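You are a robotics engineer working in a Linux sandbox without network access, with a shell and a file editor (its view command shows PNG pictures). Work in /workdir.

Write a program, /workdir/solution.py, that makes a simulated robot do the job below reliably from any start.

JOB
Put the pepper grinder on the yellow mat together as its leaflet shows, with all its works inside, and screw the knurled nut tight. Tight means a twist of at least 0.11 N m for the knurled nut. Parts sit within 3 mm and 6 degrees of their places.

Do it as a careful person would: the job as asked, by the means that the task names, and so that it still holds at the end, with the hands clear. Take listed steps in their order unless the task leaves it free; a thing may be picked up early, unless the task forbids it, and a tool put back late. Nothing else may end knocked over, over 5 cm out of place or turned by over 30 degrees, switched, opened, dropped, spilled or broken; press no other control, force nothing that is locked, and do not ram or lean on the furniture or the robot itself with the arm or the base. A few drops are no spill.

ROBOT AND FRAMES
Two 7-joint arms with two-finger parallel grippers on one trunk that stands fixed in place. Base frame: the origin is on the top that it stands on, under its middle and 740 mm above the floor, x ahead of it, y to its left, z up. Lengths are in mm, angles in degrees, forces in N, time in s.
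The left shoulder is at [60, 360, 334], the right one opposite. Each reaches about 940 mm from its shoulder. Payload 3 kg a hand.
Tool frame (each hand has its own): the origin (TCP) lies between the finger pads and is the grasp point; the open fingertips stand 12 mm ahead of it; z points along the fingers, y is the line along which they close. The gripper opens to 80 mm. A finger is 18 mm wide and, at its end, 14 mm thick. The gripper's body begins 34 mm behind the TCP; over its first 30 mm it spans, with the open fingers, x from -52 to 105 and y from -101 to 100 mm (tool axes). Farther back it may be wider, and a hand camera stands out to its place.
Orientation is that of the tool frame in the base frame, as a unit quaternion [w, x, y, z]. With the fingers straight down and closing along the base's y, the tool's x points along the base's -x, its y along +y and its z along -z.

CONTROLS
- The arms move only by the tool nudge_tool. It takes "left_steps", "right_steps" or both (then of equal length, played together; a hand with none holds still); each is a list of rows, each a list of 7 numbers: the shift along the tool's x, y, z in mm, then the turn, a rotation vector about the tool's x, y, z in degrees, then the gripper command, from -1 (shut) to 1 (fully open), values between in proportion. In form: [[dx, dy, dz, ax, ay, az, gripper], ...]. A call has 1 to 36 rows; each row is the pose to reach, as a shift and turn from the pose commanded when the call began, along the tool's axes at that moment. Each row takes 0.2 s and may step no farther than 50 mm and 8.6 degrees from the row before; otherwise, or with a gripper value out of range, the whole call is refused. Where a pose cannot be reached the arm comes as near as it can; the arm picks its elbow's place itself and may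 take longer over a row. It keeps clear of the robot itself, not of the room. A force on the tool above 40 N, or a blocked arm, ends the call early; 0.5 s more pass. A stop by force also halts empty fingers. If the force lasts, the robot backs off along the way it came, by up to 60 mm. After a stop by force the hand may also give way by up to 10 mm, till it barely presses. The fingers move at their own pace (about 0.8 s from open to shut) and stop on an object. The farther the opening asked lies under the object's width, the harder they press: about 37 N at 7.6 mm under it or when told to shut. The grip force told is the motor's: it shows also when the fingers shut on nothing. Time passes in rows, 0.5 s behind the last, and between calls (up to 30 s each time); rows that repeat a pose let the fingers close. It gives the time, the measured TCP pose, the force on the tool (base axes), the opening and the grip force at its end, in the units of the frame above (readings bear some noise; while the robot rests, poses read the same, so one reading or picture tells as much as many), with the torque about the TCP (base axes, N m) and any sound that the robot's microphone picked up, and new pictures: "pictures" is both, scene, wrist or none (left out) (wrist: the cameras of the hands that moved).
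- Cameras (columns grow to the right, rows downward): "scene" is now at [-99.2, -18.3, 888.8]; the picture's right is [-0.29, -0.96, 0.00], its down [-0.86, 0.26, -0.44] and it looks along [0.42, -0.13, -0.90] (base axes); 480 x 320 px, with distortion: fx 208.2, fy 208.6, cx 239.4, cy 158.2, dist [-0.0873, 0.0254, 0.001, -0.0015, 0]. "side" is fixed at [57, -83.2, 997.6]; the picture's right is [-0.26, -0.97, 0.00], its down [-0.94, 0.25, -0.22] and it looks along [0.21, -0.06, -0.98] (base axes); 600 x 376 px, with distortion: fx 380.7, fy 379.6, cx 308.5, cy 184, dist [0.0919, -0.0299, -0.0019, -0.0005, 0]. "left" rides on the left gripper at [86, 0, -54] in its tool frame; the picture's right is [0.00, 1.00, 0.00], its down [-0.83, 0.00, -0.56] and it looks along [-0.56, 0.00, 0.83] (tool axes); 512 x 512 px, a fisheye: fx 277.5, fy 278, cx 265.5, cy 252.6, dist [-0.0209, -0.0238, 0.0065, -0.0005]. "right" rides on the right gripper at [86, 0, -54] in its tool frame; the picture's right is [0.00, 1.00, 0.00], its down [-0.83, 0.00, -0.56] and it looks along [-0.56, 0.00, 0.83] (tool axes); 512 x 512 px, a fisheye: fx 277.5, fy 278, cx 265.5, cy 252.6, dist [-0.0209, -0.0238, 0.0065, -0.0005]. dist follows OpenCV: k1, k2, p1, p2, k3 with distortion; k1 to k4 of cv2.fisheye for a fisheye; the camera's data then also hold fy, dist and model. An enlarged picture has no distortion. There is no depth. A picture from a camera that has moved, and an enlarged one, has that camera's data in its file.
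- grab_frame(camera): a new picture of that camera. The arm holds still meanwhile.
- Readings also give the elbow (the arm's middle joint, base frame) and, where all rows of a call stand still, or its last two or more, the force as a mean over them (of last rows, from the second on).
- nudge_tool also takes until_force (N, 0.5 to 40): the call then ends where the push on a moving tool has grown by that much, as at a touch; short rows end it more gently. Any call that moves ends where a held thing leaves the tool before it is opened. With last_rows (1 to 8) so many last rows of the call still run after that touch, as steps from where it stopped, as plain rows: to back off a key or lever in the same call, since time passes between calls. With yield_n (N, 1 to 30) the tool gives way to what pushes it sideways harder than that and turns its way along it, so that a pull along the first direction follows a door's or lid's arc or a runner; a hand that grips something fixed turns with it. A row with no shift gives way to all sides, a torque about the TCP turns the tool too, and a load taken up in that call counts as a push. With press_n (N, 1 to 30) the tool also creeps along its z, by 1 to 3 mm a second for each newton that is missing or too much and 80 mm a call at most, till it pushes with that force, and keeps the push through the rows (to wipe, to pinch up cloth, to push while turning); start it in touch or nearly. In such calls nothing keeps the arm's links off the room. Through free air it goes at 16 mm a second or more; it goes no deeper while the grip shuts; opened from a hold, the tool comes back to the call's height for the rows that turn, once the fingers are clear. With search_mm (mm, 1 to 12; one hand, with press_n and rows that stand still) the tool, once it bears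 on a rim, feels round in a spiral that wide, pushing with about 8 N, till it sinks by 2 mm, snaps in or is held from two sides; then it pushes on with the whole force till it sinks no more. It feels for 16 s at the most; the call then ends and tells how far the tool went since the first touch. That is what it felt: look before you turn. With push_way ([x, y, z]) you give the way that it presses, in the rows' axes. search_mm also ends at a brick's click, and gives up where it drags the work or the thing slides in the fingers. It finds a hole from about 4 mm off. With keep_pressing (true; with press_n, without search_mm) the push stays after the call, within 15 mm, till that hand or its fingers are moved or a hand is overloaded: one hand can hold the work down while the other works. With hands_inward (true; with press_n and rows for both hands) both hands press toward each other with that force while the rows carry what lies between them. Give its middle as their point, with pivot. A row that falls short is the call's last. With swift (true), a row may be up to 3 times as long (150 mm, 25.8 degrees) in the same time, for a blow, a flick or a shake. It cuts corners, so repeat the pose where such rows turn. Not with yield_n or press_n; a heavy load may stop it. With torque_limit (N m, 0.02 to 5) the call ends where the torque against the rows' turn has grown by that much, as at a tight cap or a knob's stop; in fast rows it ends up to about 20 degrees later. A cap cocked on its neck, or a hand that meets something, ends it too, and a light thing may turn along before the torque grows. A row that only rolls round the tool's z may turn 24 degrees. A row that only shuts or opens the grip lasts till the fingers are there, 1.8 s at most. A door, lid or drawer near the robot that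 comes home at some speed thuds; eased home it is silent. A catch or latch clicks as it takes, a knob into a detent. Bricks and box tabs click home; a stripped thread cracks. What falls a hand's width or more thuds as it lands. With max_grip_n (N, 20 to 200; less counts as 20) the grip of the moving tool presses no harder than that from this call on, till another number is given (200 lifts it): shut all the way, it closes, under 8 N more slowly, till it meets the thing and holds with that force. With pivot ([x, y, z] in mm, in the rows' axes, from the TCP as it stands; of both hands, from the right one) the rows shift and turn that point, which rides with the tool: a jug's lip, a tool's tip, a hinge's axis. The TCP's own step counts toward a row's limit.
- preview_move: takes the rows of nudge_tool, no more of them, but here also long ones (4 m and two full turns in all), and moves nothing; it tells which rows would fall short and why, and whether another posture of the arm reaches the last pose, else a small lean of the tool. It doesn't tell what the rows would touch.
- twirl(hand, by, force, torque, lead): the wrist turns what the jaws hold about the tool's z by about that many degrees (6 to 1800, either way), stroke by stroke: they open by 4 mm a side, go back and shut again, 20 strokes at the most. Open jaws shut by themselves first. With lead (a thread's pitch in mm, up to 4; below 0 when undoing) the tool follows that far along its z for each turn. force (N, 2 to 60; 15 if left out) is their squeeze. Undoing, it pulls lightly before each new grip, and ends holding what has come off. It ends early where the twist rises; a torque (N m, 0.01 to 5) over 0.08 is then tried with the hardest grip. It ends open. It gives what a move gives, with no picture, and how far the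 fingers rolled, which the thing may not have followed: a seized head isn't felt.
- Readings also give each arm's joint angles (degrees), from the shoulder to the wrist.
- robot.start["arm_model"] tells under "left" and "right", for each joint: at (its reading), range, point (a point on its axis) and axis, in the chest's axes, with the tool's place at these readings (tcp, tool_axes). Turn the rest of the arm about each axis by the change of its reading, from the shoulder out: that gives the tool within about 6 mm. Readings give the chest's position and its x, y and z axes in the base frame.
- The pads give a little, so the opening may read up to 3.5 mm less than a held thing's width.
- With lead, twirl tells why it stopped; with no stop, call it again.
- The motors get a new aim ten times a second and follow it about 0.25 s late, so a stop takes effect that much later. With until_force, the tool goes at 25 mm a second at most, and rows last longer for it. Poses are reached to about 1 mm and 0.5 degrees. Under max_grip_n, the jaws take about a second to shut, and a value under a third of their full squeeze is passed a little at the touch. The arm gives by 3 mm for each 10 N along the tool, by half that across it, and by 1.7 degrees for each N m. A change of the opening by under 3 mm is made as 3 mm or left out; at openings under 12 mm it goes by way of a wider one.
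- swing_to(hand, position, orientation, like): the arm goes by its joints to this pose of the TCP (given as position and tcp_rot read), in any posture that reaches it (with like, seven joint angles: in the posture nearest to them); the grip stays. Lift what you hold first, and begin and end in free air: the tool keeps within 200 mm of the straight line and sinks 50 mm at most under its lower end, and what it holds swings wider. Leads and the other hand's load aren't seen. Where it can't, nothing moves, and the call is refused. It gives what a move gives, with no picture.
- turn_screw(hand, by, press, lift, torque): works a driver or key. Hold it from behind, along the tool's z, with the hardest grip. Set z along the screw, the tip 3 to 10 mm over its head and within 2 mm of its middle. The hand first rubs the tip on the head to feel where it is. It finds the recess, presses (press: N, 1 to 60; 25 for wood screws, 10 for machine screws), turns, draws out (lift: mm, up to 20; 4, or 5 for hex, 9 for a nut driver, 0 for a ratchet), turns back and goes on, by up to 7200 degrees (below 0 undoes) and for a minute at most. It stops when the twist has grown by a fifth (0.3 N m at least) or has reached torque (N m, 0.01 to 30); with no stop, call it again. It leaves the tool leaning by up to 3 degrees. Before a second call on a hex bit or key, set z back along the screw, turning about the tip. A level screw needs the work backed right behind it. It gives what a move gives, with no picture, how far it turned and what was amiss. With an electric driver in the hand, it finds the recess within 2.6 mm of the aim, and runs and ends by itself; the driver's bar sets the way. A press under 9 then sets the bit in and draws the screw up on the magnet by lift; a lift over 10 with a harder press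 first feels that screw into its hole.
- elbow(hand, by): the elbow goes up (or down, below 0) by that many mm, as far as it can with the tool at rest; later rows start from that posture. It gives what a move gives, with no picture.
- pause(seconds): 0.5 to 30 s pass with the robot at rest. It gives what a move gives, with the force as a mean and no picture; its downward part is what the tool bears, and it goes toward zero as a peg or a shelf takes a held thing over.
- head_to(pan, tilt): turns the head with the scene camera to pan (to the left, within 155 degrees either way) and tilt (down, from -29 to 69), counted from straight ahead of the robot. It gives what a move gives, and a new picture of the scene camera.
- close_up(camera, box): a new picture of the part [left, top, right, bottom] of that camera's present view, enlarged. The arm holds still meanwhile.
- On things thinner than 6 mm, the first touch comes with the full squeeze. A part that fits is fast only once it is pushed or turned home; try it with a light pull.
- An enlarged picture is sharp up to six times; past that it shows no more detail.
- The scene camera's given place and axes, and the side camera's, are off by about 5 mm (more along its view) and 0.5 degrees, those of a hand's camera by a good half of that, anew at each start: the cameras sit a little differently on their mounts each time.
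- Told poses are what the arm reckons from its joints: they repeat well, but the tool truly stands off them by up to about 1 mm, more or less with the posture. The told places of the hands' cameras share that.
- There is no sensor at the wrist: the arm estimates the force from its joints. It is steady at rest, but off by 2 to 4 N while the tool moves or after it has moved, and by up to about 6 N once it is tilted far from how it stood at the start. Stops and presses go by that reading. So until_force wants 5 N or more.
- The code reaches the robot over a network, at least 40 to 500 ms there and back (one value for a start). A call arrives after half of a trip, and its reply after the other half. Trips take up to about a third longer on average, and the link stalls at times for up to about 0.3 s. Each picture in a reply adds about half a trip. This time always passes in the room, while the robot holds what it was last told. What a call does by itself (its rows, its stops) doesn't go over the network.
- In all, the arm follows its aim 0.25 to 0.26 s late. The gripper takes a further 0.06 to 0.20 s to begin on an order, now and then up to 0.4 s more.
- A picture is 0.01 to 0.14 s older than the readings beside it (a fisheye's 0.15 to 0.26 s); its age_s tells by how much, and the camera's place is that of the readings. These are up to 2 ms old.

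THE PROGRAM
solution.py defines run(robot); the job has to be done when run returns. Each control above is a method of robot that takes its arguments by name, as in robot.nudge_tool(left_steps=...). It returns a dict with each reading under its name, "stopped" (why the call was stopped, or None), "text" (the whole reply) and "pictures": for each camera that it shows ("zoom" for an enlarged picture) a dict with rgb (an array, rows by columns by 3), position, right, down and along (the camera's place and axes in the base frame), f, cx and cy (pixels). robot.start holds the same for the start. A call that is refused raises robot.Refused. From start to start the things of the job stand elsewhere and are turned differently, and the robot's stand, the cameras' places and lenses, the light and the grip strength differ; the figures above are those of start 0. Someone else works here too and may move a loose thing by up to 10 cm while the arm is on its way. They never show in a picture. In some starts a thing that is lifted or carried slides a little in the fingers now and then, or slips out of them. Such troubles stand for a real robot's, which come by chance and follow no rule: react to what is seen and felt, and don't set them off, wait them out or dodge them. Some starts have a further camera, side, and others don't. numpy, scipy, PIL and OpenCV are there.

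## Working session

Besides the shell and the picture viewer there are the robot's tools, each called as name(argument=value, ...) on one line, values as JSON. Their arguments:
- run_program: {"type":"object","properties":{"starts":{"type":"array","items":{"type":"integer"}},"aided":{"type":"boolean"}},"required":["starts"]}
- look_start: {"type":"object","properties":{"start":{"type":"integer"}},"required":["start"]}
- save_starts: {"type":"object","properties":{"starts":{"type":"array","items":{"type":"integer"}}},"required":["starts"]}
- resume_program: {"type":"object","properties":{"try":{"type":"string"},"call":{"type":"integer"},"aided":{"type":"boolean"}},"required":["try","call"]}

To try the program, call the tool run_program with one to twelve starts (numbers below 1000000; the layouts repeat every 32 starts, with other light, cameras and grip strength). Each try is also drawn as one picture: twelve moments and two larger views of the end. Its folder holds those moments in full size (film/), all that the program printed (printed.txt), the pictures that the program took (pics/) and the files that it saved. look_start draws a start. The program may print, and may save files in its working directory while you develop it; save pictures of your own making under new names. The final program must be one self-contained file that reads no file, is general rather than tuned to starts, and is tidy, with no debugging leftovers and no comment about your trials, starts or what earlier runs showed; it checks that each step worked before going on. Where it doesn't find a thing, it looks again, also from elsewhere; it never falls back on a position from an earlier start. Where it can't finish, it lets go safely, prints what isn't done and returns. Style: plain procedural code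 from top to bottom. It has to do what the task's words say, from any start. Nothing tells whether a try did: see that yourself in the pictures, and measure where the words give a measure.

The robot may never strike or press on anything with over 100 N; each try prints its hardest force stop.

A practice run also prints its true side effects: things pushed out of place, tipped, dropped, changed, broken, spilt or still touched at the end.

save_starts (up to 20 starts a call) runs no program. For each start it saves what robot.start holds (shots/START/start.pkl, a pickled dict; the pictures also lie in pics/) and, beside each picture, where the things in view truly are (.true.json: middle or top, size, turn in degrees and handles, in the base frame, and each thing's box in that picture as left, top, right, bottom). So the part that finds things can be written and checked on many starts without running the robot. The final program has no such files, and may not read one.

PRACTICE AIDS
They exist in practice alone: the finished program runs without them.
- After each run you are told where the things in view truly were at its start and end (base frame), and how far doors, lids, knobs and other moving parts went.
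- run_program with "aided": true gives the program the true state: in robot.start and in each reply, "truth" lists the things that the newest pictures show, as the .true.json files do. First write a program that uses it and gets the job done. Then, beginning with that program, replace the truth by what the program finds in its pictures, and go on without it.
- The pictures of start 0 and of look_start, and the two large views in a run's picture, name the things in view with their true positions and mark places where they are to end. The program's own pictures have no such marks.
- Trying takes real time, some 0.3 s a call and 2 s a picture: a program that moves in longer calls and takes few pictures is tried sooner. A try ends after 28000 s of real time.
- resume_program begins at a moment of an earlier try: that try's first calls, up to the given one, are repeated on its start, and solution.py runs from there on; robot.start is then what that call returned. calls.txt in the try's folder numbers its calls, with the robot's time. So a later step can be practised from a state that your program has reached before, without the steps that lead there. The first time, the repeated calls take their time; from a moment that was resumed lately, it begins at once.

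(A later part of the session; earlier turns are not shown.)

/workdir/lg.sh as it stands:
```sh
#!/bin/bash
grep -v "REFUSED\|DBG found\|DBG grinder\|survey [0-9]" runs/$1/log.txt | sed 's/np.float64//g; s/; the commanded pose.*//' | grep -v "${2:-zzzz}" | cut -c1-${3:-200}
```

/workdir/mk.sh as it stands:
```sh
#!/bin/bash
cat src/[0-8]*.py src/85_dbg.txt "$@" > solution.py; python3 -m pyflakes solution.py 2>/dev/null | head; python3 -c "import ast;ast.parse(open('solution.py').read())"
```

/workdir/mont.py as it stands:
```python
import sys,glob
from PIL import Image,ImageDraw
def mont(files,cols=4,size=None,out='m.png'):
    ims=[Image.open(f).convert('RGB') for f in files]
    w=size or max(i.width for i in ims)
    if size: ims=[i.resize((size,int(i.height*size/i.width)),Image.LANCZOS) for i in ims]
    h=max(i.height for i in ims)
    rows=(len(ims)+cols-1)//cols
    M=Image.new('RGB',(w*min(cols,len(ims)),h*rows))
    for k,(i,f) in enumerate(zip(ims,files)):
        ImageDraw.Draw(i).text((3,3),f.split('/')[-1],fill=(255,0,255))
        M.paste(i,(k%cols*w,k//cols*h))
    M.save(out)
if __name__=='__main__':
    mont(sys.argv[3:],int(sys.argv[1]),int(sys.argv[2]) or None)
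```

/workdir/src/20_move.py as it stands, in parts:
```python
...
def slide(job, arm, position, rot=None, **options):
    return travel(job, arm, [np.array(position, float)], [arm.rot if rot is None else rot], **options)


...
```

```bash
cd /workdir && cp old/final_v2.py solution.py; cut -c1-190 runs/063_start65/log.txt
```

```text
OUT off [-0.2 -0.9] [ 453.8 -219.9  146.9] 38.9
  [2] REL head -3 cone 99 nut 354 spindle -106 z 144.8 F 0 open 39 body 148 bush -1 ring -1 spring -1 [6.0, 92.0] tilt 0.0 0.0 [94.0, 130.0] [130.0, 147.0]
  [4] REL head -3 cone 99 nut 354 spindle -106 z 144.8 F 0 open 39 body 148 bush -1 ring -1 spring -1 [6.0, 92.0] tilt 0.0 0.0 [94.0, 130.0] [130.0, 147.0]
  [5] REL head -3 cone 99 nut 354 spindle -106 z 144.8 F 0 open 20 body 148 bush -1 ring -1 spring -1 [6.0, 92.0] tilt 0.0 0.0 [94.0, 130.0] [130.0, 147.0]
  [6] REL head -3 cone 99 nut 354 spindle -106 z 144.8 F 5 open 20 body 148 bush -1 ring -1 spring -1 [6.0, 92.0] tilt 0.0 0.0 [94.0, 130.0] [130.0, 147.0]
  [7] REL head -4 cone 99 nut 341 spindle -112 z 144.7 F 4 open 20 body 148 bush -1 ring -1 spring -1 [6.0, 92.0] tilt 0.0 0.0 [94.0, 130.0] [130.0, 147.0]
  [8] REL head -4 cone 99 nut 325 spindle -116 z 144.7 F 4 open 20 body 148 bush -1 ring -1 spring -1 [6.0, 92.0] tilt 0.0 0.0 [94.0, 130.0] [130.0, 147.0]
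  [9] REL head -4 cone 99 nut 311 spindle -122 z 144.9 F 6 open 20 body 148 bush -1 ring -1 spring -1 [6.0, 92.0] tilt 0.0 0.0 [94.0, 130.0] [130.0, 147.0]
  [10] REL head -4 cone 99 nut 296 spindle -127 z 144.8 F 5 open 20 body 148 bush -1 ring -1 spring -1 [6.0, 92.0] tilt 0.0 0.0 [94.0, 130.0] [130.0, 147.0]
  [11] REL head -5 cone 99 nut 286 spindle -137 z 144.8 F 5 open 20 body 148 bush -1 ring -1 spring -1 [6.0, 92.0] tilt 0.0 0.0 [94.0, 130.0] [130.0, 147.0]
  [12] REL head -6 cone 99 nut 273 spindle -144 z 144.8 F 6 open 20 body 148 bush -1 ring -1 spring -1 [6.0, 92.0] tilt 0.0 0.0 [94.0, 130.0] [130.0, 147.0]
  [13] REL head -5 cone 99 nut 257 spindle -148 z 144.7 F 8 open 20 body 148 bush -1 ring -1 spring -1 [6.0, 92.0] tilt 0.0 0.0 [94.0, 130.0] [130.0, 147.0]
  [14] REL head -5 cone 99 nut 237 spindle -148 z 144.6 F 7 open 20 body 148 bush -1 ring -1 spring -1 [6.0, 92.0] tilt 0.0 0.0 [94.0, 130.0] [130.0, 147.0]
  [15] REL head -6 cone 99 nut 217 spindle -148 z 144.5 F 8 open 20 body 148 bush -1 ring -1 spring -1 [6.0, 92.0] tilt 0.0 0.0 [94.0, 130.0] [130.0, 147.0]
  [16] REL head -6 cone 99 nut 198 spindle -149 z 144.5 F 8 open 20 body 148 bush -1 ring -1 spring -1 [6.0, 92.0] tilt 0.0 0.0 [94.0, 130.0] [130.0, 147.0]
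  [17] REL head -7 cone 99 nut 182 spindle -153 z 144.4 F 6 open 20 body 148 bush -1 ring -1 spring -1 [6.0, 92.0] tilt 0.0 0.0 [94.0, 130.0] [130.0, 147.0]
  [18] REL head -6 cone 99 nut 163 spindle -154 z 144.3 F 7 open 20 body 148 bush -1 ring -1 spring -1 [6.0, 92.0] tilt 0.0 0.0 [93.0, 130.0] [129.0, 147.0]
  [19] REL head -7 cone 99 nut 144 spindle -155 z 144.3 F 7 open 20 body 148 bush -1 ring -1 spring -1 [6.0, 92.0] tilt 0.0 0.0 [93.0, 129.0] [129.0, 146.0]
  [20] REL head -7 cone 99 nut 129 spindle -160 z 144.2 F 7 open 20 body 148 bush -1 ring -1 spring -1 [6.0, 92.0] tilt 0.0 0.0 [93.0, 129.0] [129.0, 146.0]
--- back
  [21] REL head -7 cone 99 nut 139 spindle -160 z 144.2 F 7 open 20 body 148 bush -1 ring -1 spring -1 [6.0, 92.0] tilt 0.0 0.0 [93.0, 129.0] [129.0, 146.0]
  [22] REL head -6 cone 99 nut 149 spindle -160 z 144.3 F 8 open 20 body 148 bush -1 ring -1 spring -1 [6.0, 92.0] tilt 0.0 0.0 [93.0, 130.0] [129.0, 147.0]
  [23] REL head -6 cone 99 nut 158 spindle -160 z 144.3 F 7 open 20 body 148 bush -1 ring -1 spring -1 [6.0, 92.0] tilt 0.0 0.0 [93.0, 129.0] [129.0, 146.0]
  [24] REL head -6 cone 99 nut 169 spindle -160 z 144.3 F 7 open 20 body 148 bush -1 ring -1 spring -1 [6.0, 92.0] tilt 0.0 0.0 [93.0, 130.0] [129.0, 147.0]
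  [25] REL head -6 cone 99 nut 178 spindle -160 z 144.4 F 7 open 20 body 148 bush -1 ring -1 spring -1 [6.0, 92.0] tilt 0.0 0.0 [93.0, 130.0] [130.0, 147.0]
  [26] REL head -6 cone 99 nut 188 spindle -160 z 144.4 F 7 open 20 body 148 bush -1 ring -1 spring -1 [6.0, 92.0] tilt 0.0 0.0 [93.0, 130.0] [130.0, 147.0]
  [27] REL head -6 cone 99 nut 199 spindle -160 z 144.4 F 7 open 20 body 148 bush -1 ring -1 spring -1 [6.0, 92.0] tilt 0.0 0.0 [93.0, 130.0] [130.0, 147.0]
  [28] REL head -6 cone 99 nut 209 spindle -160 z 144.4 F 7 open 20 body 148 bush -1 ring -1 spring -1 [6.0, 92.0] tilt 0.0 0.0 [93.0, 130.0] [130.0, 147.0]
--- forth
  [29] REL head -6 cone 99 nut 199 spindle -160 z 144.4 F 8 open 20 body 148 bush -1 ring -1 spring -1 [6.0, 92.0] tilt 0.0 0.0 [93.0, 130.0] [130.0, 147.0]
  [30] REL head -6 cone 99 nut 189 spindle -160 z 144.4 F 7 open 20 body 148 bush -1 ring -1 spring -1 [6.0, 92.0] tilt 0.0 0.0 [93.0, 130.0] [130.0, 147.0]
  [31] REL head -6 cone 99 nut 179 spindle -160 z 144.3 F 7 open 20 body 148 bush -1 ring -1 spring -1 [6.0, 92.0] tilt 0.0 0.0 [93.0, 130.0] [130.0, 147.0]
  [32] REL head -6 cone 99 nut 169 spindle -160 z 144.3 F 7 open 20 body 148 bush -1 ring -1 spring -1 [6.0, 92.0] tilt 0.0 0.0 [93.0, 129.0] [129.0, 147.0]
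  [33] REL head -6 cone 99 nut 158 spindle -160 z 144.2 F 7 open 20 body 148 bush -1 ring -1 spring -1 [6.0, 92.0] tilt 0.0 0.0 [93.0, 129.0] [129.0, 147.0]
  [34] REL head -6 cone 99 nut 149 spindle -160 z 144.2 F 8 open 20 body 148 bush -1 ring -1 spring -1 [6.0, 92.0] tilt 0.0 0.0 [93.0, 129.0] [129.0, 146.0]
  [35] REL head -7 cone 99 nut 139 spindle -160 z 144.2 F 8 open 20 body 148 bush -1 ring -1 spring -1 [6.0, 92.0] tilt 0.0 0.0 [93.0, 130.0] [129.0, 146.0]
  [36] REL head -7 cone 99 nut 129 spindle -160 z 144.2 F 7 open 20 body 147 bush -1 ring -1 spring -1 [6.0, 92.0] tilt 0.0 0.0 [93.0, 129.0] [129.0, 146.0]
  [37] REL head -6 cone 99 nut 130 spindle -161 z 144.1 F 1 open 20 body 148 bush -1 ring -1 spring -1 [6.0, 92.0] tilt 0.0 0.0 [93.0, 129.0] [129.0, 146.0]
  [38] REL head -6 cone 99 nut 130 spindle -161 z 144.1 F -0 open 39 body 148 bush -1 ring -1 spring -1 [6.0, 92.0] tilt 0.0 0.0 [93.0, 129.0] [129.0, 146.0]
--- head
  [39] REL head -6 cone 99 nut 130 spindle -161 z 144.1 F -0 open 39 body 148 bush -1 ring -1 spring -1 [6.0, 92.0] tilt 0.0 0.0 [93.0, 129.0] [129.0, 146.0]
  [40] REL head -6 cone 99 nut 130 spindle -161 z 144.8 F 0 open 39 body 148 bush -1 ring -1 spring -1 [6.0, 92.0] tilt 0.0 0.0 [93.0, 129.0] [129.0, 146.0]
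  [42] REL head -6 cone 99 nut 130 spindle -161 z 144.6 F 1 open 39 body 148 bush -1 ring -1 spring -1 [6.0, 92.0] tilt 0.0 0.0 [93.0, 129.0] [129.0, 146.0]
  [43] REL head -6 cone 99 nut 130 spindle -161 z 144.5 F 1 open 70 body 148 bush -1 ring -1 spring -1 [6.0, 92.0] tilt 0.0 0.0 [93.0, 129.0] [129.0, 146.0]
  [44] REL head -6 cone 99 nut 130 spindle -161 z 117.7 F 2 open 70 body 148 bush -1 ring -1 spring -1 [6.0, 92.0] tilt 0.0 0.0 [93.0, 129.0] [129.0, 146.0]
  [45] REL head -6 cone 99 nut 130 spindle -161 z 117.7 F 2 open 50 body 148 bush -1 ring -1 spring -1 [6.0, 92.0] tilt 0.0 0.0 [93.0, 130.0] [129.0, 146.0]
  [46] REL head -5 cone 99 nut 130 spindle -159 z 117.6 F 1 open 50 body 148 bush -1 ring -1 spring -1 [6.0, 92.0] tilt 0.0 0.0 [93.0, 129.0] [129.0, 146.0]
  [47] REL head -2 cone 99 nut 131 spindle -159 z 117.6 F 1 open 50 body 148 bush -1 ring -1 spring -1 [6.0, 92.0] tilt 0.0 0.0 [93.0, 129.0] [129.0, 146.0]
  [48] REL head 0 cone 99 nut 131 spindle -158 z 117.6 F 1 open 50 body 148 bush -1 ring -1 spring -1 [6.0, 92.0] tilt 0.0 0.0 [93.0, 129.0] [129.0, 146.0]
  [49] REL head 3 cone 99 nut 132 spindle -158 z 117.6 F 1 open 50 body 148 bush -1 ring -1 spring -1 [6.0, 92.0] tilt 0.0 0.0 [93.0, 129.0] [129.0, 146.0]
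  [50] REL head 6 cone 99 nut 132 spindle -158 z 117.6 F 1 open 50 body 148 bush -1 ring -1 spring -1 [6.0, 92.0] tilt 0.0 0.0 [93.0, 129.0] [129.0, 146.0]
  [51] REL head 8 cone 99 nut 132 spindle -157 z 117.6 F 1 open 50 body 148 bush -1 ring -1 spring -1 [6.0, 92.0] tilt 0.0 0.0 [93.0, 129.0] [129.0, 146.0]
  [52] REL head 8 cone 99 nut 132 spindle -154 z 117.6 F 1 open 50 body 148 bush -1 ring -1 spring -1 [6.0, 92.0] tilt 0.0 0.0 [93.0, 129.0] [129.0, 146.0]
  [53] REL head 8 cone 99 nut 132 spindle -151 z 117.6 F -0 open 50 body 148 bush -1 ring -1 spring -1 [6.0, 92.0] tilt 0.0 0.0 [93.0, 129.0] [129.0, 146.0]
  [54] REL head 5 cone 99 nut 132 spindle -151 z 117.6 F -0 open 50 body 148 bush -1 ring -1 spring -1 [6.0, 92.0] tilt 0.0 0.0 [93.0, 129.0] [129.0, 146.0]
  [55] REL head 2 cone 99 nut 132 spindle -151 z 117.6 F 1 open 50 body 148 bush -1 ring -1 spring -1 [6.0, 92.0] tilt 0.0 0.0 [93.0, 129.0] [129.0, 146.0]
  [56] REL head -1 cone 99 nut 131 spindle -151 z 117.6 F 1 open 50 body 147 bush -1 ring -1 spring -1 [6.0, 92.0] tilt 0.0 0.0 [93.0, 129.0] [129.0, 146.0]
  [57] REL head -3 cone 99 nut 132 spindle -152 z 117.6 F 1 open 50 body 148 bush -1 ring -1 spring -1 [6.0, 92.0] tilt 0.0 0.0 [93.0, 129.0] [129.0, 146.0]
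  [58] REL head -6 cone 99 nut 132 spindle -152 z 117.6 F 1 open 50 body 148 bush -1 ring -1 spring -1 [6.0, 92.0] tilt 0.0 0.0 [93.0, 129.0] [129.0, 146.0]
  [59] REL head -8 cone 99 nut 131 spindle -153 z 117.6 F 1 open 50 body 148 bush -1 ring -1 spring -1 [6.0, 92.0] tilt 0.0 0.0 [93.0, 129.0] [129.0, 146.0]
  [60] REL head -8 cone 99 nut 131 spindle -156 z 117.6 F 2 open 50 body 148 bush -1 ring -1 spring -1 [6.0, 92.0] tilt 0.0 0.0 [93.0, 129.0] [129.0, 146.0]
  [61] REL head -8 cone 99 nut 132 spindle -159 z 117.6 F 2 open 50 body 148 bush -1 ring -1 spring -1 [6.0, 92.0] tilt 0.0 0.0 [93.0, 129.0] [129.0, 146.0]
  [62] REL head -8 cone 99 nut 131 spindle -162 z 117.6 F 1 open 50 body 148 bush -1 ring -1 spring -1 [6.0, 92.0] tilt 0.0 0.0 [93.0, 129.0] [129.0, 146.0]
  [63] REL head -8 cone 99 nut 132 spindle -165 z 117.6 F 1 open 50 body 148 bush -1 ring -1 spring -1 [6.0, 92.0] tilt 0.0 0.0 [93.0, 129.0] [129.0, 146.0]
  [64] REL head -5 cone 99 nut 132 spindle -165 z 117.6 F 0 open 50 body 148 bush -1 ring -1 spring -1 [6.0, 92.0] tilt 0.0 0.0 [93.0, 129.0] [129.0, 146.0]
  [65] REL head -2 cone 99 nut 132 spindle -165 z 117.6 F 1 open 50 body 148 bush -1 ring -1 spring -1 [6.0, 92.0] tilt 0.0 0.0 [93.0, 129.0] [129.0, 146.0]
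  [66] REL head 1 cone 99 nut 132 spindle -165 z 117.6 F 1 open 50 body 148 bush -1 ring -1 spring -1 [6.0, 92.0] tilt 0.0 0.0 [93.0, 129.0] [129.0, 146.0]
  [67] REL head 4 cone 99 nut 132 spindle -165 z 117.6 F 1 open 50 body 148 bush -1 ring -1 spring -1 [6.0, 92.0] tilt 0.0 0.0 [93.0, 129.0] [129.0, 146.0]
  [68] REL head 7 cone 99 nut 132 spindle -165 z 117.6 F 1 open 50 body 148 bush -1 ring -1 spring -1 [6.0, 92.0] tilt 0.0 0.0 [93.0, 129.0] [129.0, 146.0]
  [69] REL head 8 cone 99 nut 132 spindle -163 z 117.6 F 1 open 50 body 148 bush -1 ring -1 spring -1 [6.0, 92.0] tilt 0.0 0.0 [93.0, 129.0] [129.0, 146.0]
  [70] REL head 8 cone 99 nut 132 spindle -160 z 117.6 F 1 open 50 body 148 bush -1 ring -1 spring -1 [6.0, 92.0] tilt 0.0 0.0 [93.0, 129.0] [129.0, 146.0]
  [71] REL head 8 cone 99 nut 132 spindle -157 z 117.6 F 0 open 50 body 148 bush -1 ring -1 spring -1 [6.0, 92.0] tilt 0.0 0.0 [93.0, 129.0] [129.0, 146.0]
  [72] REL head 7 cone 99 nut 132 spindle -157 z 117.6 F 0 open 70 body 148 bush -1 ring -1 spring -1 [6.0, 92.0] tilt 0.0 0.0 [93.0, 129.0] [129.0, 146.0]
  [73] REL head 7 cone 99 nut 132 spindle -157 z 169.6 F -1 open 70 body 148 bush -1 ring -1 spring -1 [6.0, 92.0] tilt 0.0 0.0 [93.0, 129.0] [129.0, 146.0]
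calls 73 cpu 0.516288066
```

```bash
cd /workdir && python - <<'E'
import glob,os
from mont import mont
files=[]
for s in (65,71,64,73,66,72):
    z=sorted(glob.glob(f'runs/060_start{s}/pics/*_zoom.png'),key=lambda f:int(os.path.basename(f).split('_')[0]))
    print(s,[os.path.basename(f)[:-9] for f in z[-30:]])
E
sed -n '/^def let_go/,/^def /p;/^def take(/,/^def set_down/p' src/50_hand.py | head -120; ./lg.sh 059_start22 | sed -n 112,130p
```

```text
65 ['314', '315', '321', '326', '332', '337', '346', '352', '357', '363', '369', '375', '380', '382', '383', '394', '404', '413', '423', '432', '442', '451', '461', '463', '481', '503', '521', '544', '561', '584']
71 ['799', '800', '801', '802', '803', '804', '809', '814', '819', '824', '829', '835', '841', '843', '844', '854', '863', '872', '882', '891', '900', '909', '919', '922', '939', '961', '979', '1001', '1018', '1041']
64 ['299', '310', '311', '317', '323', '328', '337', '343', '348', '354', '359', '365', '371', '373', '374', '384', '394', '403', '413', '423', '432', '442', '451', '454', '472', '495', '512', '535', '552', '575']
73 ['312', '317', '319', '320', '332', '333', '338', '344', '349', '355', '360', '366', '372', '374', '375', '385', '395', '405', '414', '424', '433', '443', '452', '454', '472', '495', '512', '535', '553', '576']
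66 ['386', '391', '397', '402', '408', '413', '422', '428', '433', '438', '444', '450', '455', '457', '458', '469', '478', '488', '497', '507', '516', '526', '535', '537', '555', '577', '595', '618', '635', '658']
72 ['363', '375', '376', '381', '387', '392', '397', '403', '409', '413', '423', '429', '434', '436', '437', '448', '457', '467', '476', '486', '495', '505', '514', '516', '534', '557', '574', '597', '615', '637']
def take(job, arm, name, examined=False):
    """Grips a part on the table and lifts it into free air. Tells whether there was a way to it."""
    arm.jaws, pose = WIDTH[name] + JAW_ROOM, job.places[name]
    if not enter(job, arm, grips(job, arm, name)):
        return False
    view = close_look(job, arm, surface(name, pose))
    seen = fit_any_yaw(name, [view], pose, [3, 3, 0.5, 0.01, 0.01, 5], arm.mount, arm.mount_doubt)
    if seen.found[0] < PLAIN and not examined:
        examine(job, arm, name, view)
        return take(job, arm, name, True)
    if seen.found[0] < IN_SIGHT:
        raise Retry(f"the {name} is not where it was")
    job.places[name], grip = seen.pose, arm.way.grip
    place = grip_place(seen.pose, grip)[0]
    close_on(job, arm, name, grip, place)
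    pose = job.places.pop(name)
    pose[:3] += arm.rot[:, 1] * np.dot(arm.position - place, arm.rot[:, 1])
    arm.load = SimpleNamespace(name=name, width=arm.opening, opening=grip.width + JAW_ROOM, tilt=tilt_of(pose))
    note_load(arm, pose)
    leave(job, arm)
    check_load(job, arm)
    return True


def inside_mat(job, place):
    return cv2.pointPolygonTest(job.mat, tuple(map(float, place[:2])), True)


def handiness(job, arm, name, spots):
    """How good places on the table are for a part: over 0 well on the mat, in easy reach and clear of the leaflet."""
    inside = np.array([inside_mat(job, spot) for spot in spots])
    reach = np.linalg.norm(spots[:, :2] - arm.shoulder[:2], axis=1)
    return np.min([inside - 28, reach - (345 if name in ("spindle", "nut") else 300), 660 - reach, gap_to_leaflet(job, spots) - 50], axis=0)


def openness(job, arm, name, spots):
    """The room about places on the table, and how good they are for a part, all in all."""
    points = obstacles(job, [name])[::3]
    room = (np.linalg.norm(spots[:, None, :2] - points[:, :2], axis=2) + 25 * (points[:, 2] < 40)).min(1)
    return room, np.minimum(room, 130) + 1.5 * np.minimum(handiness(job, arm, name, spots), 50)


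def free_spots(job, arm, name):
    """Roomy places on the mat, the best first."""
    low, high = job.mat.min(0), job.mat.max(0)
    spots = np.array([[x, y, MAT] for x in np.arange(low[0], high[0], 15) for y in np.arange(low[1], high[1], 15)])
    spots = spots[handiness(job, arm, name, spots) > 8]
    (room, merit), chosen = openness(job, arm, name, spots), []
    for k in np.argsort(-merit):
        if room[k] > 32 + size_of(name)[0] and all(np.linalg.norm(spots[k] - spot) > 35 for spot in chosen):
            chosen.append(spots[k])
    return chosen


def putting_turns(arm):
    """Orientations of the tool in which to let the load go, each with a cost.

    A toppled part is turned so far that it drops on its foot; failing that, on to its side; failing that, not at all.
    """
    if arm.load.tilt < STANDING:
        return [(upright(arm), 0.0)]
    name, turns = arm.load.name, []
    foot = FOOT_RADIUS if name == "spindle" else SHAPES[name]["profile"][0][0]
    tipping, on_side = np.degrees(np.arctan2(2 * foot, size_of(name)[1])), SHAPES[name]["rests"][1]
    for lean in range(-69, 64, 3):
        rot = tool_axes(0, lean)
        tilt = tilt_of(load_pose(arm, rot))
        if tilt < 0.7 * tipping:
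            turns.append((rot, 8 * tilt / tipping))
        elif on_side - 20 < tilt < on_side + 8 < arm.load.tilt - 10:
            turns.append((rot, 12 + abs(tilt - on_side) / 6))
        elif abs(tilt - arm.load.tilt) < 2 or (abs(arm.load.rot[1, 2]) > 0.9 and lean % 24 == 0):
            turns.append((rot, 28.0))
    return turns


def resting_place(arm, spot, rot):
    """The TCP's place for having the load down on a spot, and how much higher the hand has to stay for its own sake."""
    points = load_points(arm) @ rot.T
    place = spot - [*points.mean(0)[:2], points[:, 2].min()]
    return place, max(0, hand_depth(rot, hand_boxes(0)) + 1.5 - place[2])


def next_grip_cost(job, arm, name, pose, worst):
    """How awkward a part will be to take once it is in this pose; 40 if there is no grip better than worst."""
    later = SimpleNamespace(**{**vars(job), "places": {**job.places, name: pose}})
    return min([way.cost for way in grips(later, arm, name, worst=worst)] + [40])


def ways_to_spot(job, arm, spot, cost):
    """Ways down to a spot with the load; their cost includes that of the grip that comes next."""
    name, ways, outlook = arm.load.name, [], {}
    for unturned, turn_cost in putting_turns(arm):
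        for rot in (spin(turn) @ unturned for turn in range(0, 360, 20)):
            place, drop = resting_place(arm, spot, rot)
            stops = np.linspace(place + (drop + HOVER) * UP, place + drop * UP, 4)
            ways.append(way_down(arm, stops, rot, FREE_AIR + stops[-1, 2], cost + turn_cost + drop / 2.5))
    ways = rank(job, arm, ways, loaded_boxes(arm), obstacles(job))[:50]
    for way in ways:
        pose = load_pose(arm, way.rots[-1])
        tilt = min(SHAPES[name]["rests"], key=lambda rest: abs(rest - tilt_of(pose)))
        yaw = 10 * round(heading(turn_of(pose[3:])[:, 2]) / 10) if tilt % 180 else 0
        if (tilt, yaw) not in outlook:
            final = name == "spindle" and tilt == 0
            outlook[tilt, yaw] = 0 if final else next_grip_cost(job, arm, name, resting_pose(name, spot, tilt, yaw, 0), 9)
        way.spot, way.cost = spot, way.cost + outlook[tilt, yaw]
    return ways


def set_down(job, arm, blocked_way=None):
def let_go(job, arm):
    opening, arm.load = arm.load.opening, None
    set_jaws(job, arm, opening)


  [345] fit 57 check_load nut [ 368.01 -248.98  199.18    0.41   -0.66    0.06] d [ 0.96  0.08 -1.04  0.41 -0.66  0.19] found [0.68] T [ 368. -249.  209. -165.    1.]
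  [345] fit 58 check_load nut [ 368.58 -248.82  198.68    0.43   -0.96   -0.16] d [ 1.53  0.25  3.46  0.43 -0.96 -0.03] found [0.73] T [ 368. -249.  209. -165.    1.]
  [345] fit 59 check_load nut [ 368.6  -247.85  193.24    0.07    0.45   -0.03] d [1.55 1.22 2.02 0.07 0.45 0.11] found [0.26] T [ 368. -249.  209. -165.    1.]
  [345] fit 60 check_load nut [ 368.94 -248.19  189.84    0.17    0.34   -0.24] d [ 1.89  0.87  2.62  0.17  0.34 -0.11] found [0.18] T [ 368. -249.  209. -165.    1.]
  [345] enter: none of 0
  [348] enter #0 of 49 lean -13  cost 0.8 gap 25 [ 407.49 -167.07   17.93] [ 27.  13.   3. 148.  -4.  32.  -2.]
  [349] fit 61 check_load nut [ 408.21 -166.5    52.08   -0.02   -0.87   20.03] d [ 0.4   0.33  0.01 -0.02 -0.87 -0.03] found [0.74] T [ 408. -166.   62. -145.    1.]
  [351] >> nudge_tool ["stopped in row 5 (right hand): the force on the tool changed by as much as was asked
  [357] enter #0 of 192 lean -0  cost 0.8 gap 25 [ 408.24 -166.59   15.3 ] [ 71.  15. -36. 154.  31.  17.   1.]
  [358] fit 62 take nut [ 407.08 -166.74    0.07   -0.     -0.     19.6 ] d [-1.16 -0.15 -0.23 -0.   -0.   -0.43] found [0.63] T [ 408. -167.    9. -145.    0.]
  [362] enter #0 of 13 lean -0  cost 2.3 gap 25 [ 408.24 -166.59   67.5 ] [ 29.  11.   0. 156.  -0.  14.  89.]
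  [367] enter #0 of 15 lean -0  cost 2.3 gap 25 [ 408.24 -166.59   67.5 ] [ 28.  11.   1. 156.  -0.  14. -11.]
  [372] enter #0 of 15 lean -0  cost 2.3 gap 25 [ 408.24 -166.59   67.5 ] [  30.   11.   -0.  155.    1.   14. -112.]
DBG examined nut [ 407.52 -166.86   -0.58   -0.     -0.     19.36] [0.63 0.69 0.68 0.58] [ 408. -167.    9. -145.    0.]
  [377] enter #0 of 192 lean -0  cost 0.8 gap 25 [ 407.52 -166.86   14.42] [ 70.  14. -34. 154.  31.  16.   2.]
  [378] fit 63 take nut [ 407.59 -166.72   -0.54   -0.     -0.     19.34] d [ 0.07  0.14  0.04  0.   -0.   -0.02] found [0.71] T [ 408. -167.    9. -145.    0.]
  [384] fit 64 check_load nut [ 408.87 -167.43  199.24    0.01   -1.43   19.33] d [ 1.47 -0.13  0.17  0.01 -1.43 -0.01] found [0.74] T [ 408. -167.  209. -145.    0.]
  [387] enter #0 of 5 lean -1  cost 0.4 gap 25 [ 435.96 -452.82  143.02] [  -3.  -11.   -1.  160.   -3.   30. -106.]
  [391] fit 65 look_at_spindle spindle [ 436.06 -451.75   -0.2    -0.      0.      3.64] d [ 0.14  0.07 -0.5  -0.    0.    0.17] found [0.48 0.48] T [ 436. -451.   67.  -86.    0.]
```

```bash
cd /workdir && R=runs/060_start; python mont.py 6 260 ${R}65/pics/{314,315,380,382,394,423}_zoom.png ${R}64/pics/{310,311,371,373,384,413}_zoom.png ${R}73/pics/{332,333,372,374,385,414}_zoom.png ${R}71/pics/{835,835,841,843,854,882}_zoom.png
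```

```text
(no output)
```

View /workdir/m.png

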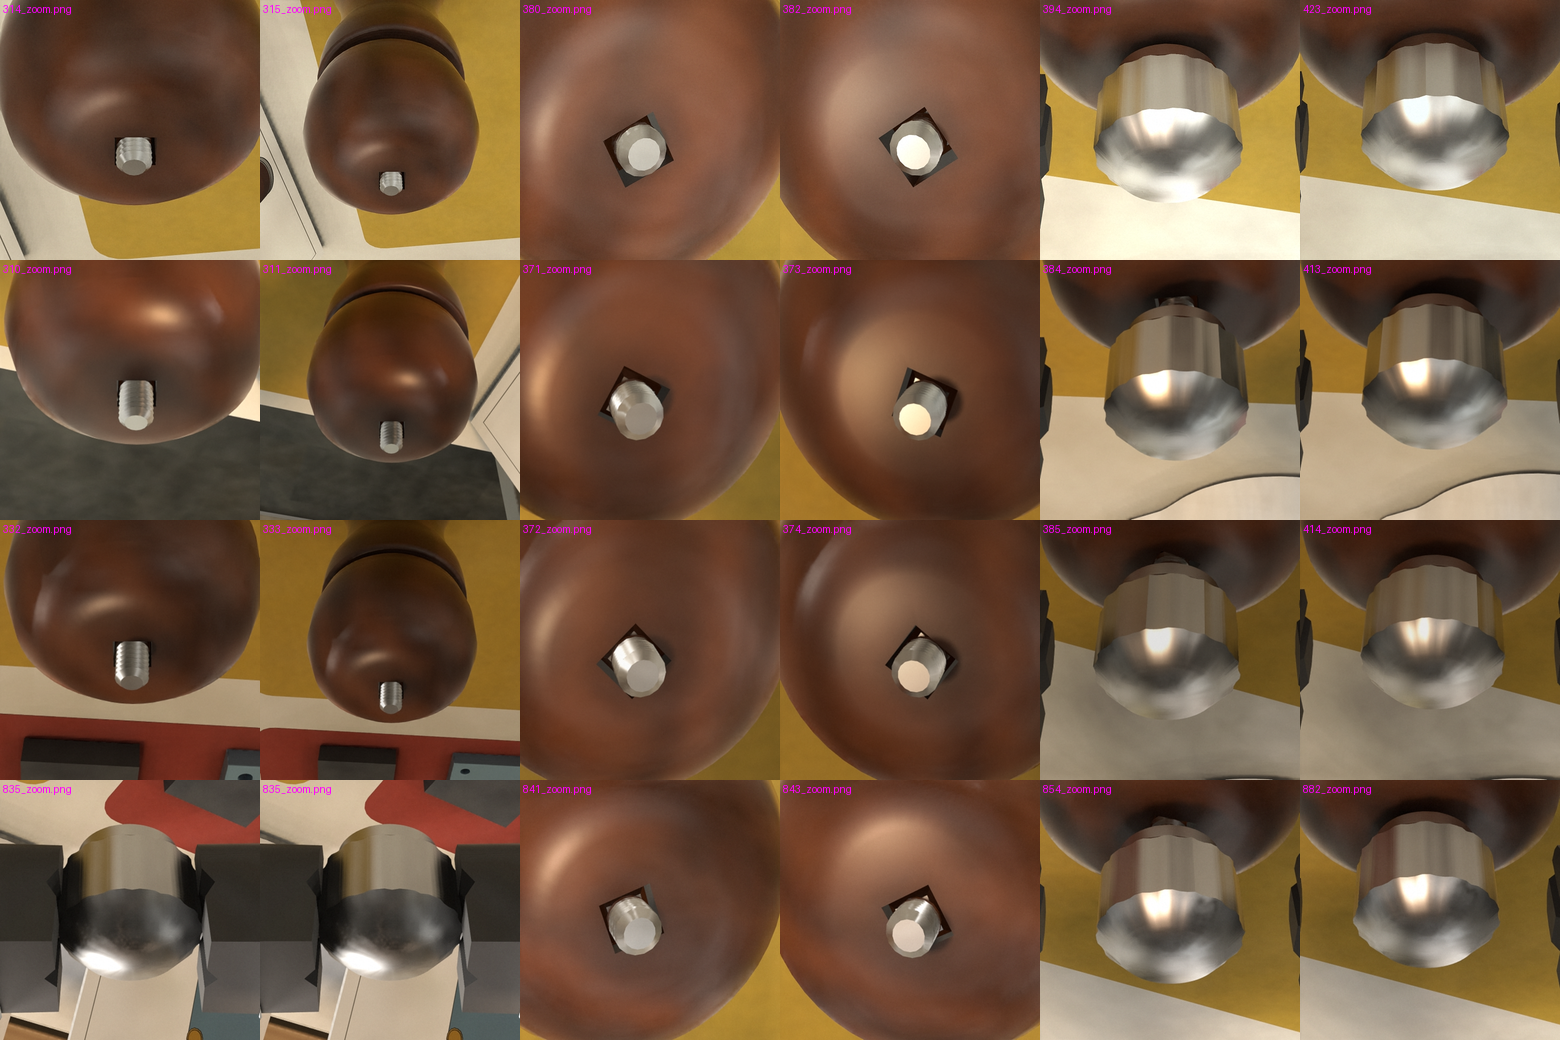

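```bash
cd /workdir && R=runs/060_start; ls ${R}65/pics | grep png | tr '\n' ' ' | tail -c 900; echo; sed -n 215,300p ${R}65/calls.txt | awk '{printf "%s:%s:%s ", $1,$2, substr($4,1,1)} END {print ""}'; cat > /tmp/p.txt <<'E'
def experiment(job,arm):
    for cam in ('scene','right','left'):
        job.robot.grab_frame(camera=cam)
    job.robot.close_up(camera='right',box=[150,100,380,330])
    slide(job,arm,arm.aim+[0,0,100]); job.robot.grab_frame(camera='right')
    slide(job,arm,arm.aim+80*arm.rot[:,0]); job.robot.grab_frame(camera='right')
    slide(job,arm,arm.aim-160*arm.rot[:,0]); job.robot.grab_frame(camera='right')
    for n,t in RAW.items(): print('OUT',n,t['centre'],t['foot_top_z'],t['yaw'],t['tilt'])
E
./mk.sh /tmp/h65.txt /tmp/p.txt
```

```text
ng 131_zoom.png 132_zoom.png 138_zoom.png 145_zoom.png 151_zoom.png 153_zoom.png 154_zoom.png 166_zoom.png 167_zoom.png 173_zoom.png 180_zoom.png 185_zoom.png 188_zoom.png 189_zoom.png 201_zoom.png 202_zoom.png 208_zoom.png 214_zoom.png 219_zoom.png 222_zoom.png 223_zoom.png 229_zoom.png 231_zoom.png 232_zoom.png 239_zoom.png 241_zoom.png 242_zoom.png 249_zoom.png 251_zoom.png 252_zoom.png 264_zoom.png 266_zoom.png 281_zoom.png 282_zoom.png 288_zoom.png 294_zoom.png 299_zoom.png 301_zoom.png 302_zoom.png 314_zoom.png 315_zoom.png 321_zoom.png 326_zoom.png 332_zoom.png 337_zoom.png 346_zoom.png 352_zoom.png 357_zoom.png 363_zoom.png 369_zoom.png 375_zoom.png 380_zoom.png 382_zoom.png 383_zoom.png 394_zoom.png 404_zoom.png 413_zoom.png 423_zoom.png 432_zoom.png 442_zoom.png 451_zoom.png 461_zoom.png 463_zoom.png 481_zoom.png 503_zoom.png 521_zoom.png 544_zoom.png 561_zoom.png 584_zoom.png 
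215:385.1:n 216:385.3:c 217:387.6:n 218:387.8:c 219:388.9:c 220:392.6:n 221:393.7:n 222:398.4:n 223:399.7:n 224:401.2:n 225:403.4:n 226:405.5:s 227:405.7:p 228:408.4:n 229:409.4:n 230:409.6:c 231:411.2:n 232:411.4:c 233:414.9:n 234:417.9:n 235:420.0:n 236:421.3:n 237:422.6:n 238:424.1:n 239:426.0:n 240:427.6:n 241:429.3:n 242:432.3:s 243:432.5:p 244:435.3:n 245:436.2:n 246:436.4:c 247:437.0:c 248:439.6:n 249:442.1:s 250:442.3:p 251:448.9:n 252:449.2:c 253:450.4:n 254:452.9:n 255:454.8:n 256:456.5:n 257:458.2:n 258:458.4:c 259:461.4:s 260:461.6:p 261:464.4:n 262:465.3:n 263:465.6:c 264:467.8:n 265:468.0:c 266:469.1:c 267:472.3:n 268:473.3:n 269:478.2:n 270:479.5:n 271:481.1:n 272:483.0:n 273:484.3:s 274:484.5:p 275:487.2:n 276:488.1:n 277:488.3:c 278:488.9:c 279:491.8:n 280:495.5:s 281:495.7:p 282:502.4:n 283:502.6:c 284:504.5:n 285:508.1:s 286:508.4:p 287:515.0:n 288:515.2:c 289:516.5:n 290:519.0:n 291:520.9:n 292:522.4:n 293:524.1:n 294:524.3:c 295:529.0:s 296:529.2:p 297:535.8:n 298:536.0:c 299:538.8:n 300:541.0:n 
```

resume_program(try="060_start65", call=387, aided=true)

```text
start 65: the program ran to its end; ended at 767 s after 11 calls; force stops 0; side effects: none; picture: runs/064_start65/film.png
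truly, at the start (base frame, mm): grinder spindle middle [452.0, -218.0, 67.0], turned -98.0 degrees; grinding cone middle [160.0, -256.0, 9.0], turned -76.0 degrees; grinding ring middle [290.0, -124.0, 9.0], turned 81.0 degrees; grinder spring middle [419.0, -290.0, 10.0], turned 32.0 degrees; grinder body middle [172.0, -98.0, 43.0], turned 11.0 degrees; guide bush middle [435.0, -100.0, 6.0], turned -82.0 degrees; grinder head middle [336.0, -281.0, 18.0], turned -112.0 degrees; knurled nut middle [266.0, -192.0, 9.0], turned 31.0 degrees; leaflet middle [636.0, -200.0, 133.0], turned -88.0 degrees; cheese slate middle [425.0, 95.0, 7.0], turned -90.0 degrees; goat cheese box middle [425.0, 180.0, 14.0], turned -80.0 degrees; leaflet middle [634.0, 295.0, 133.0], turned -90.0 degrees; leaflet middle [951.0, 105.0, 133.0], turned 90.0 degrees
truly, at the end (base frame, mm): grinder spindle middle [454.0, -219.0, 67.0], turned -106.0 degrees; grinder body middle [454.0, -219.0, 49.0], turned 42.0 degrees; grinder head middle [454.0, -219.0, 112.0], turned -19.0 degrees; knurled nut middle [454.0, -219.0, 139.0], turned -112.0 degrees; leaflet middle [636.0, -200.0, 133.0], turned -88.0 degrees; gauze panel middle [346.0, 450.0, 48.0], turned -90.0 degrees; gauze panel middle [388.0, 450.0, 48.0], turned -90.0 degrees; gauze panel middle [304.0, 450.0, 48.0], turned -90.0 degrees; gauze panel middle [262.0, 450.0, 48.0], turned -90.0 degrees; cheese safe frame middle [328.0, 295.0, 57.0], turned -90.0 degrees; cheese slate middle [425.0, 95.0, 7.0], turned -90.0 degrees; panel holder middle [325.0, 450.0, 9.0], turned -90.0 degrees; thumb nut middle [219.0, 330.0, 8.0], turned -90.0 degrees; leaflet middle [634.0, 295.0, 133.0], turned -90.0 degrees; thumb nut middle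 [219.0, 260.0, 8.0], turned -90.0 degrees; goat cheese box middle [425.0, 180.0, 14.0], turned -80.0 degrees
[1] OUT off [-0.2 -0.9] [ 453.8 -219.9  146.9] 38.9
[11] OUT spindle [454.0, -219.0, 67.0] [0.0, 135.0] -106.0 0
[11] OUT body [454.0, -219.0, 49.0] [6.0, 92.0] 42.0 0
[11] OUT head [454.0, -219.0, 112.0] [94.0, 130.0] -19.0 0
[11] OUT nut [454.0, -219.0, 139.0] [130.0, 147.0] -112.0 0
[11] calls 11 cpu 0.488127016
```

```bash
cd /workdir && cp old/final_v2.py solution.py
```

```text
(no output)
```

```bash
cd /workdir && R=runs/060_start; python mont.py 4 390 ${R}65/pics/{222,252,264,266,281,282,299,301}_zoom.png ${R}64/pics/{277,278,295,297}_zoom.png 2>&1 | tail -1; ls ${R}64/pics | grep zoom.png | tr '\n' ' ' | tail -c 620
```

```text
FileNotFoundError: [Errno 2] No such file or directory: 'runs/060_start64/pics/297_zoom.png'
zoom.png 211_zoom.png 212_zoom.png 224_zoom.png 225_zoom.png 231_zoom.png 237_zoom.png 243_zoom.png 245_zoom.png 246_zoom.png 258_zoom.png 260_zoom.png 277_zoom.png 278_zoom.png 284_zoom.png 290_zoom.png 295_zoom.png 298_zoom.png 299_zoom.png 310_zoom.png 311_zoom.png 317_zoom.png 323_zoom.png 328_zoom.png 337_zoom.png 343_zoom.png 348_zoom.png 354_zoom.png 359_zoom.png 365_zoom.png 371_zoom.png 373_zoom.png 374_zoom.png 384_zoom.png 394_zoom.png 403_zoom.png 413_zoom.png 423_zoom.png 432_zoom.png 442_zoom.png 451_zoom.png 454_zoom.png 472_zoom.png 495_zoom.png 512_zoom.png 535_zoom.png 552_zoom.png 575_zoom.png 
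```

View /workdir/m.png

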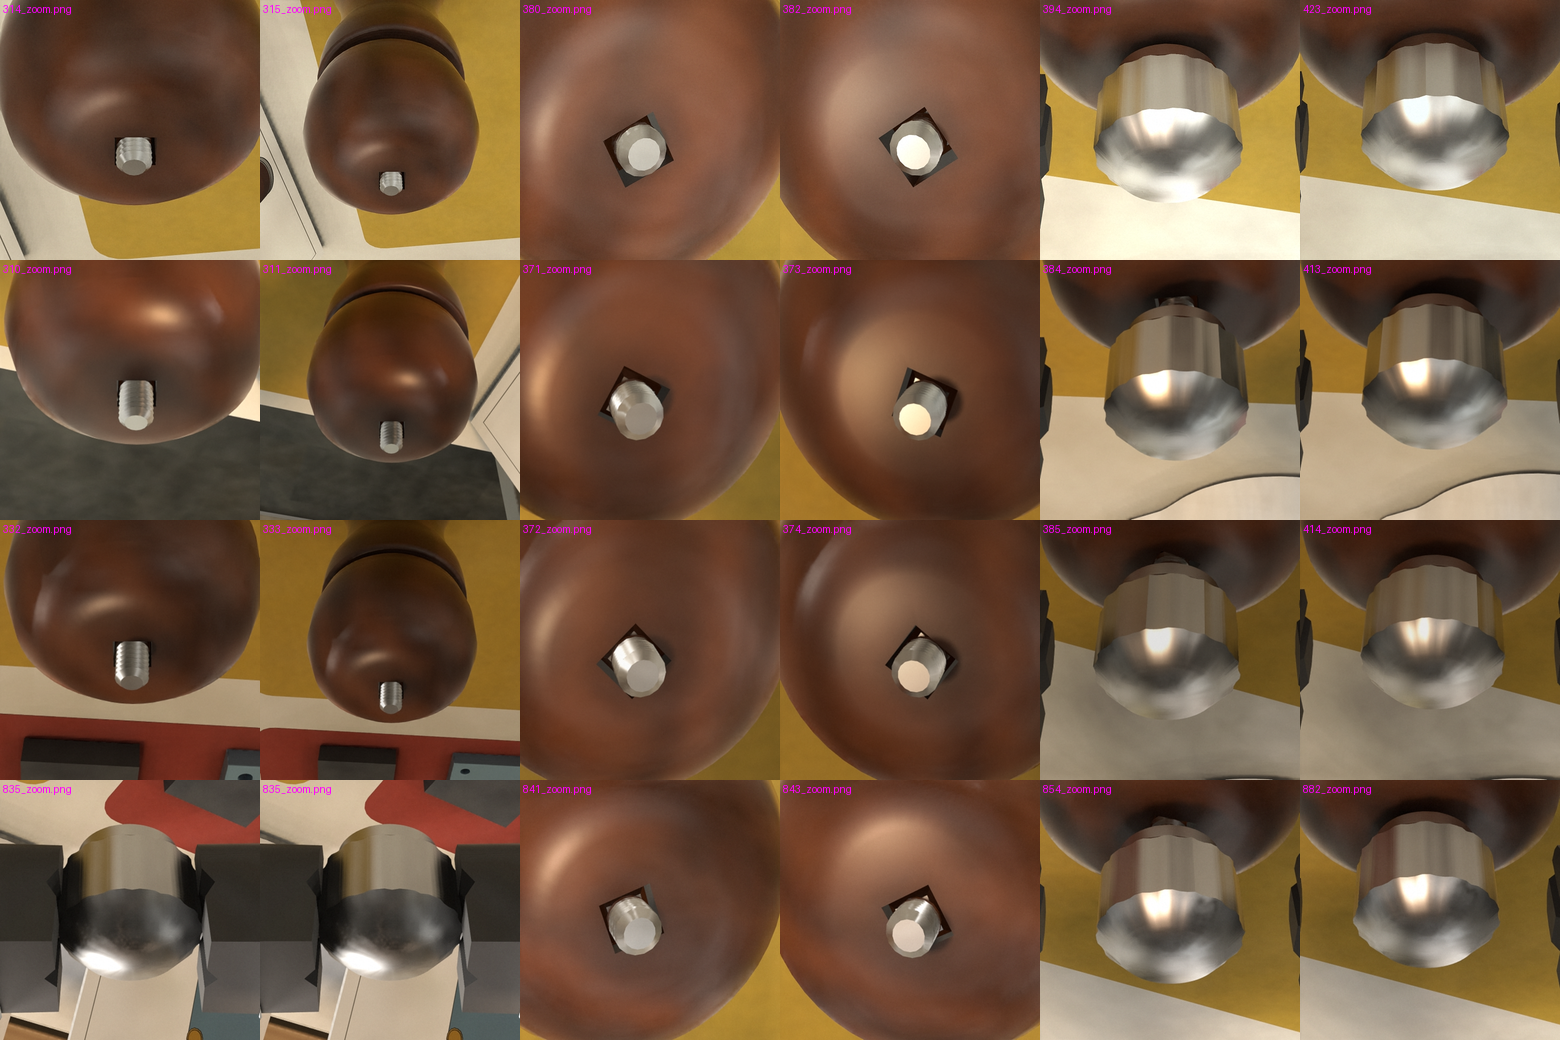

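```bash
cd /workdir && R=runs/060_start; python mont.py 4 390 ${R}65/pics/{222,252,264,266,281,282,299,301}_zoom.png ${R}64/pics/{258,277,278,295}_zoom.png; grep -h "DBG press" runs/*/log.txt | cut -c1-80 | tail -60
```

```text
DBG press 10 -0.28461385161953956 [-2.2  2.  14.5]
DBG press 20 -0.3846138516195339 [-5.1  1.5 25.1]
DBG press 7 2.1143263111422357 [-2.6 -0.8  7.6]
DBG press 10 0.6143263111422357 [-3.7  1.7 13.8]
DBG press 20 -0.2856736888577558 [-5.3  0.6 23.2]
DBG press 7 2.818967937753456 [-1.9  2.   6.8]
DBG press 10 1.4189679377534503 [-3.4 -1.  14.2]
DBG press 20 0.21896793775344747 [-5.  -1.3 24.1]
DBG press 7 3.595998360074674 [-3.1  1.   8.3]
DBG press 10 1.6959983600746682 [-2.2  0.7 12.7]
DBG press 20 0.1959983600746682 [-4.1  0.6 21.8]
DBG press 7 -0.1650870683787815 [ 1.2 -0.7  3.1]
DBG press 10 -0.1650870683787815 [-0.1 -2.7 12.7]
DBG press 20 -0.36508706837878435 [-2.6 -1.9 22.6]
DBG press 7 0.3377538064625156 [-1.7 -1.4  5.3]
DBG press 10 0.3377538064625156 [-4.  -3.3 12.9]
DBG press 20 0.2377538064625213 [-3.3 -4.2 22.4]
DBG press 7 -0.05198499085125263 [ 2.1 -2.7  5. ]
DBG press 10 -0.05198499085125263 [ 1.2 -4.6 13.4]
DBG press 20 -0.15198499085124695 [-0.5 -5.3 23.1]
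DBG press 7 3.085852597125381 [-2.1  0.5  8.2]
DBG press 10 0.9858525971253869 [-1.7  0.7 10.1]
DBG press 20 -0.4141474028746188 [-5.   2.9 20.8]
DBG press 7 3.6845496421037467 [-3.4 -0.1  8.8]
DBG press 10 0.784549642103741 [-1.8 -4.7 11.9]
DBG press 20 0.6845496421037467 [-3.3 -6.2 20.2]
DBG press 7 -1.0157540362042852 [-0.3  0.1  2.9]
DBG press 10 -1.0157540362042852 [-1.3 -0.9 14.6]
DBG press 20 -1.1157540362042795 [-4.5  0.3 24.5]
DBG press 7 2.78090337656144 [-2.6  2.5  8.8]
DBG press 10 -0.11909662343856553 [-3.1  0.7 19.7]
DBG press 20 0.08090337656143731 [-0.6  1.5  2.7]
DBG press 7 2.288225987395535 [-2.1 -2.4  8.5]
DBG press 10 0.38822598739552916 [-1.5 -0.5 13. ]
DBG press 20 -0.5117740126044623 [-4.1 -1.3 20.4]
DBG press 7 0.49204620090525 [-0.1 -0.4  5.2]
DBG press 10 0.49204620090525 [-0.8 -2.5 13.4]
DBG press 20 0.5920462009052443 [-3.8 -1.9 23.8]
DBG press 7 2.49705217809408 [-1.3 -2.3  9.3]
DBG press 10 -0.10294782190591434 [-5.  -5.2 22.2]
DBG press 7 2.2380488793695292 [-1.1 -1.7  7.2]
DBG press 10 0.8380488793695235 [-3.4 -1.9 12.1]
DBG press 20 0.6380488793695207 [-6.2 -2.9 22.8]
DBG press 7 2.298919359311256 [-1.7 -2.3  7.4]
DBG press 10 0.8989193593112645 [-2.2 -1.5 13.9]
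DBG press 20 -0.10108064068873546 [-3.8 -0.6 21.2]
DBG press 7 0.3629070893673543 [2.5 0.6 6.4]
DBG press 10 0.3629070893673543 [ 0.8 -0.2 14.5]
DBG press 20 0.26290708936735996 [-2.3 -1.6 25.5]
DBG press 7 4.783332975646914 [-2.4  0.4  9.2]
DBG press 10 1.783332975646914 [-4.2 -1.7 11.4]
DBG press 20 -0.11666702435307741 [-3.6 -2.9 21.1]
DBG press 7 3.2177255946095755 [-4.9  2.  10.7]
DBG press 10 0.41772559460957837 [-4.3  0.  20.3]
DBG press 7 0.20815442255022276 [-2.9 -1.2  7.9]
DBG press 10 -0.0918455774497744 [-5.3 -0.5 16.1]
DBG press 20 -0.19184557744978292 [-6.2  0.4 26. ]
DBG press 7 0.19746424485599334 [ 0.2 -0.8  7. ]
DBG press 10 0.09746424485599903 [-2.1 -0.2 14.9]
DBG press 20 0.29746424485598766 [-5.   0.3 25.7]
```

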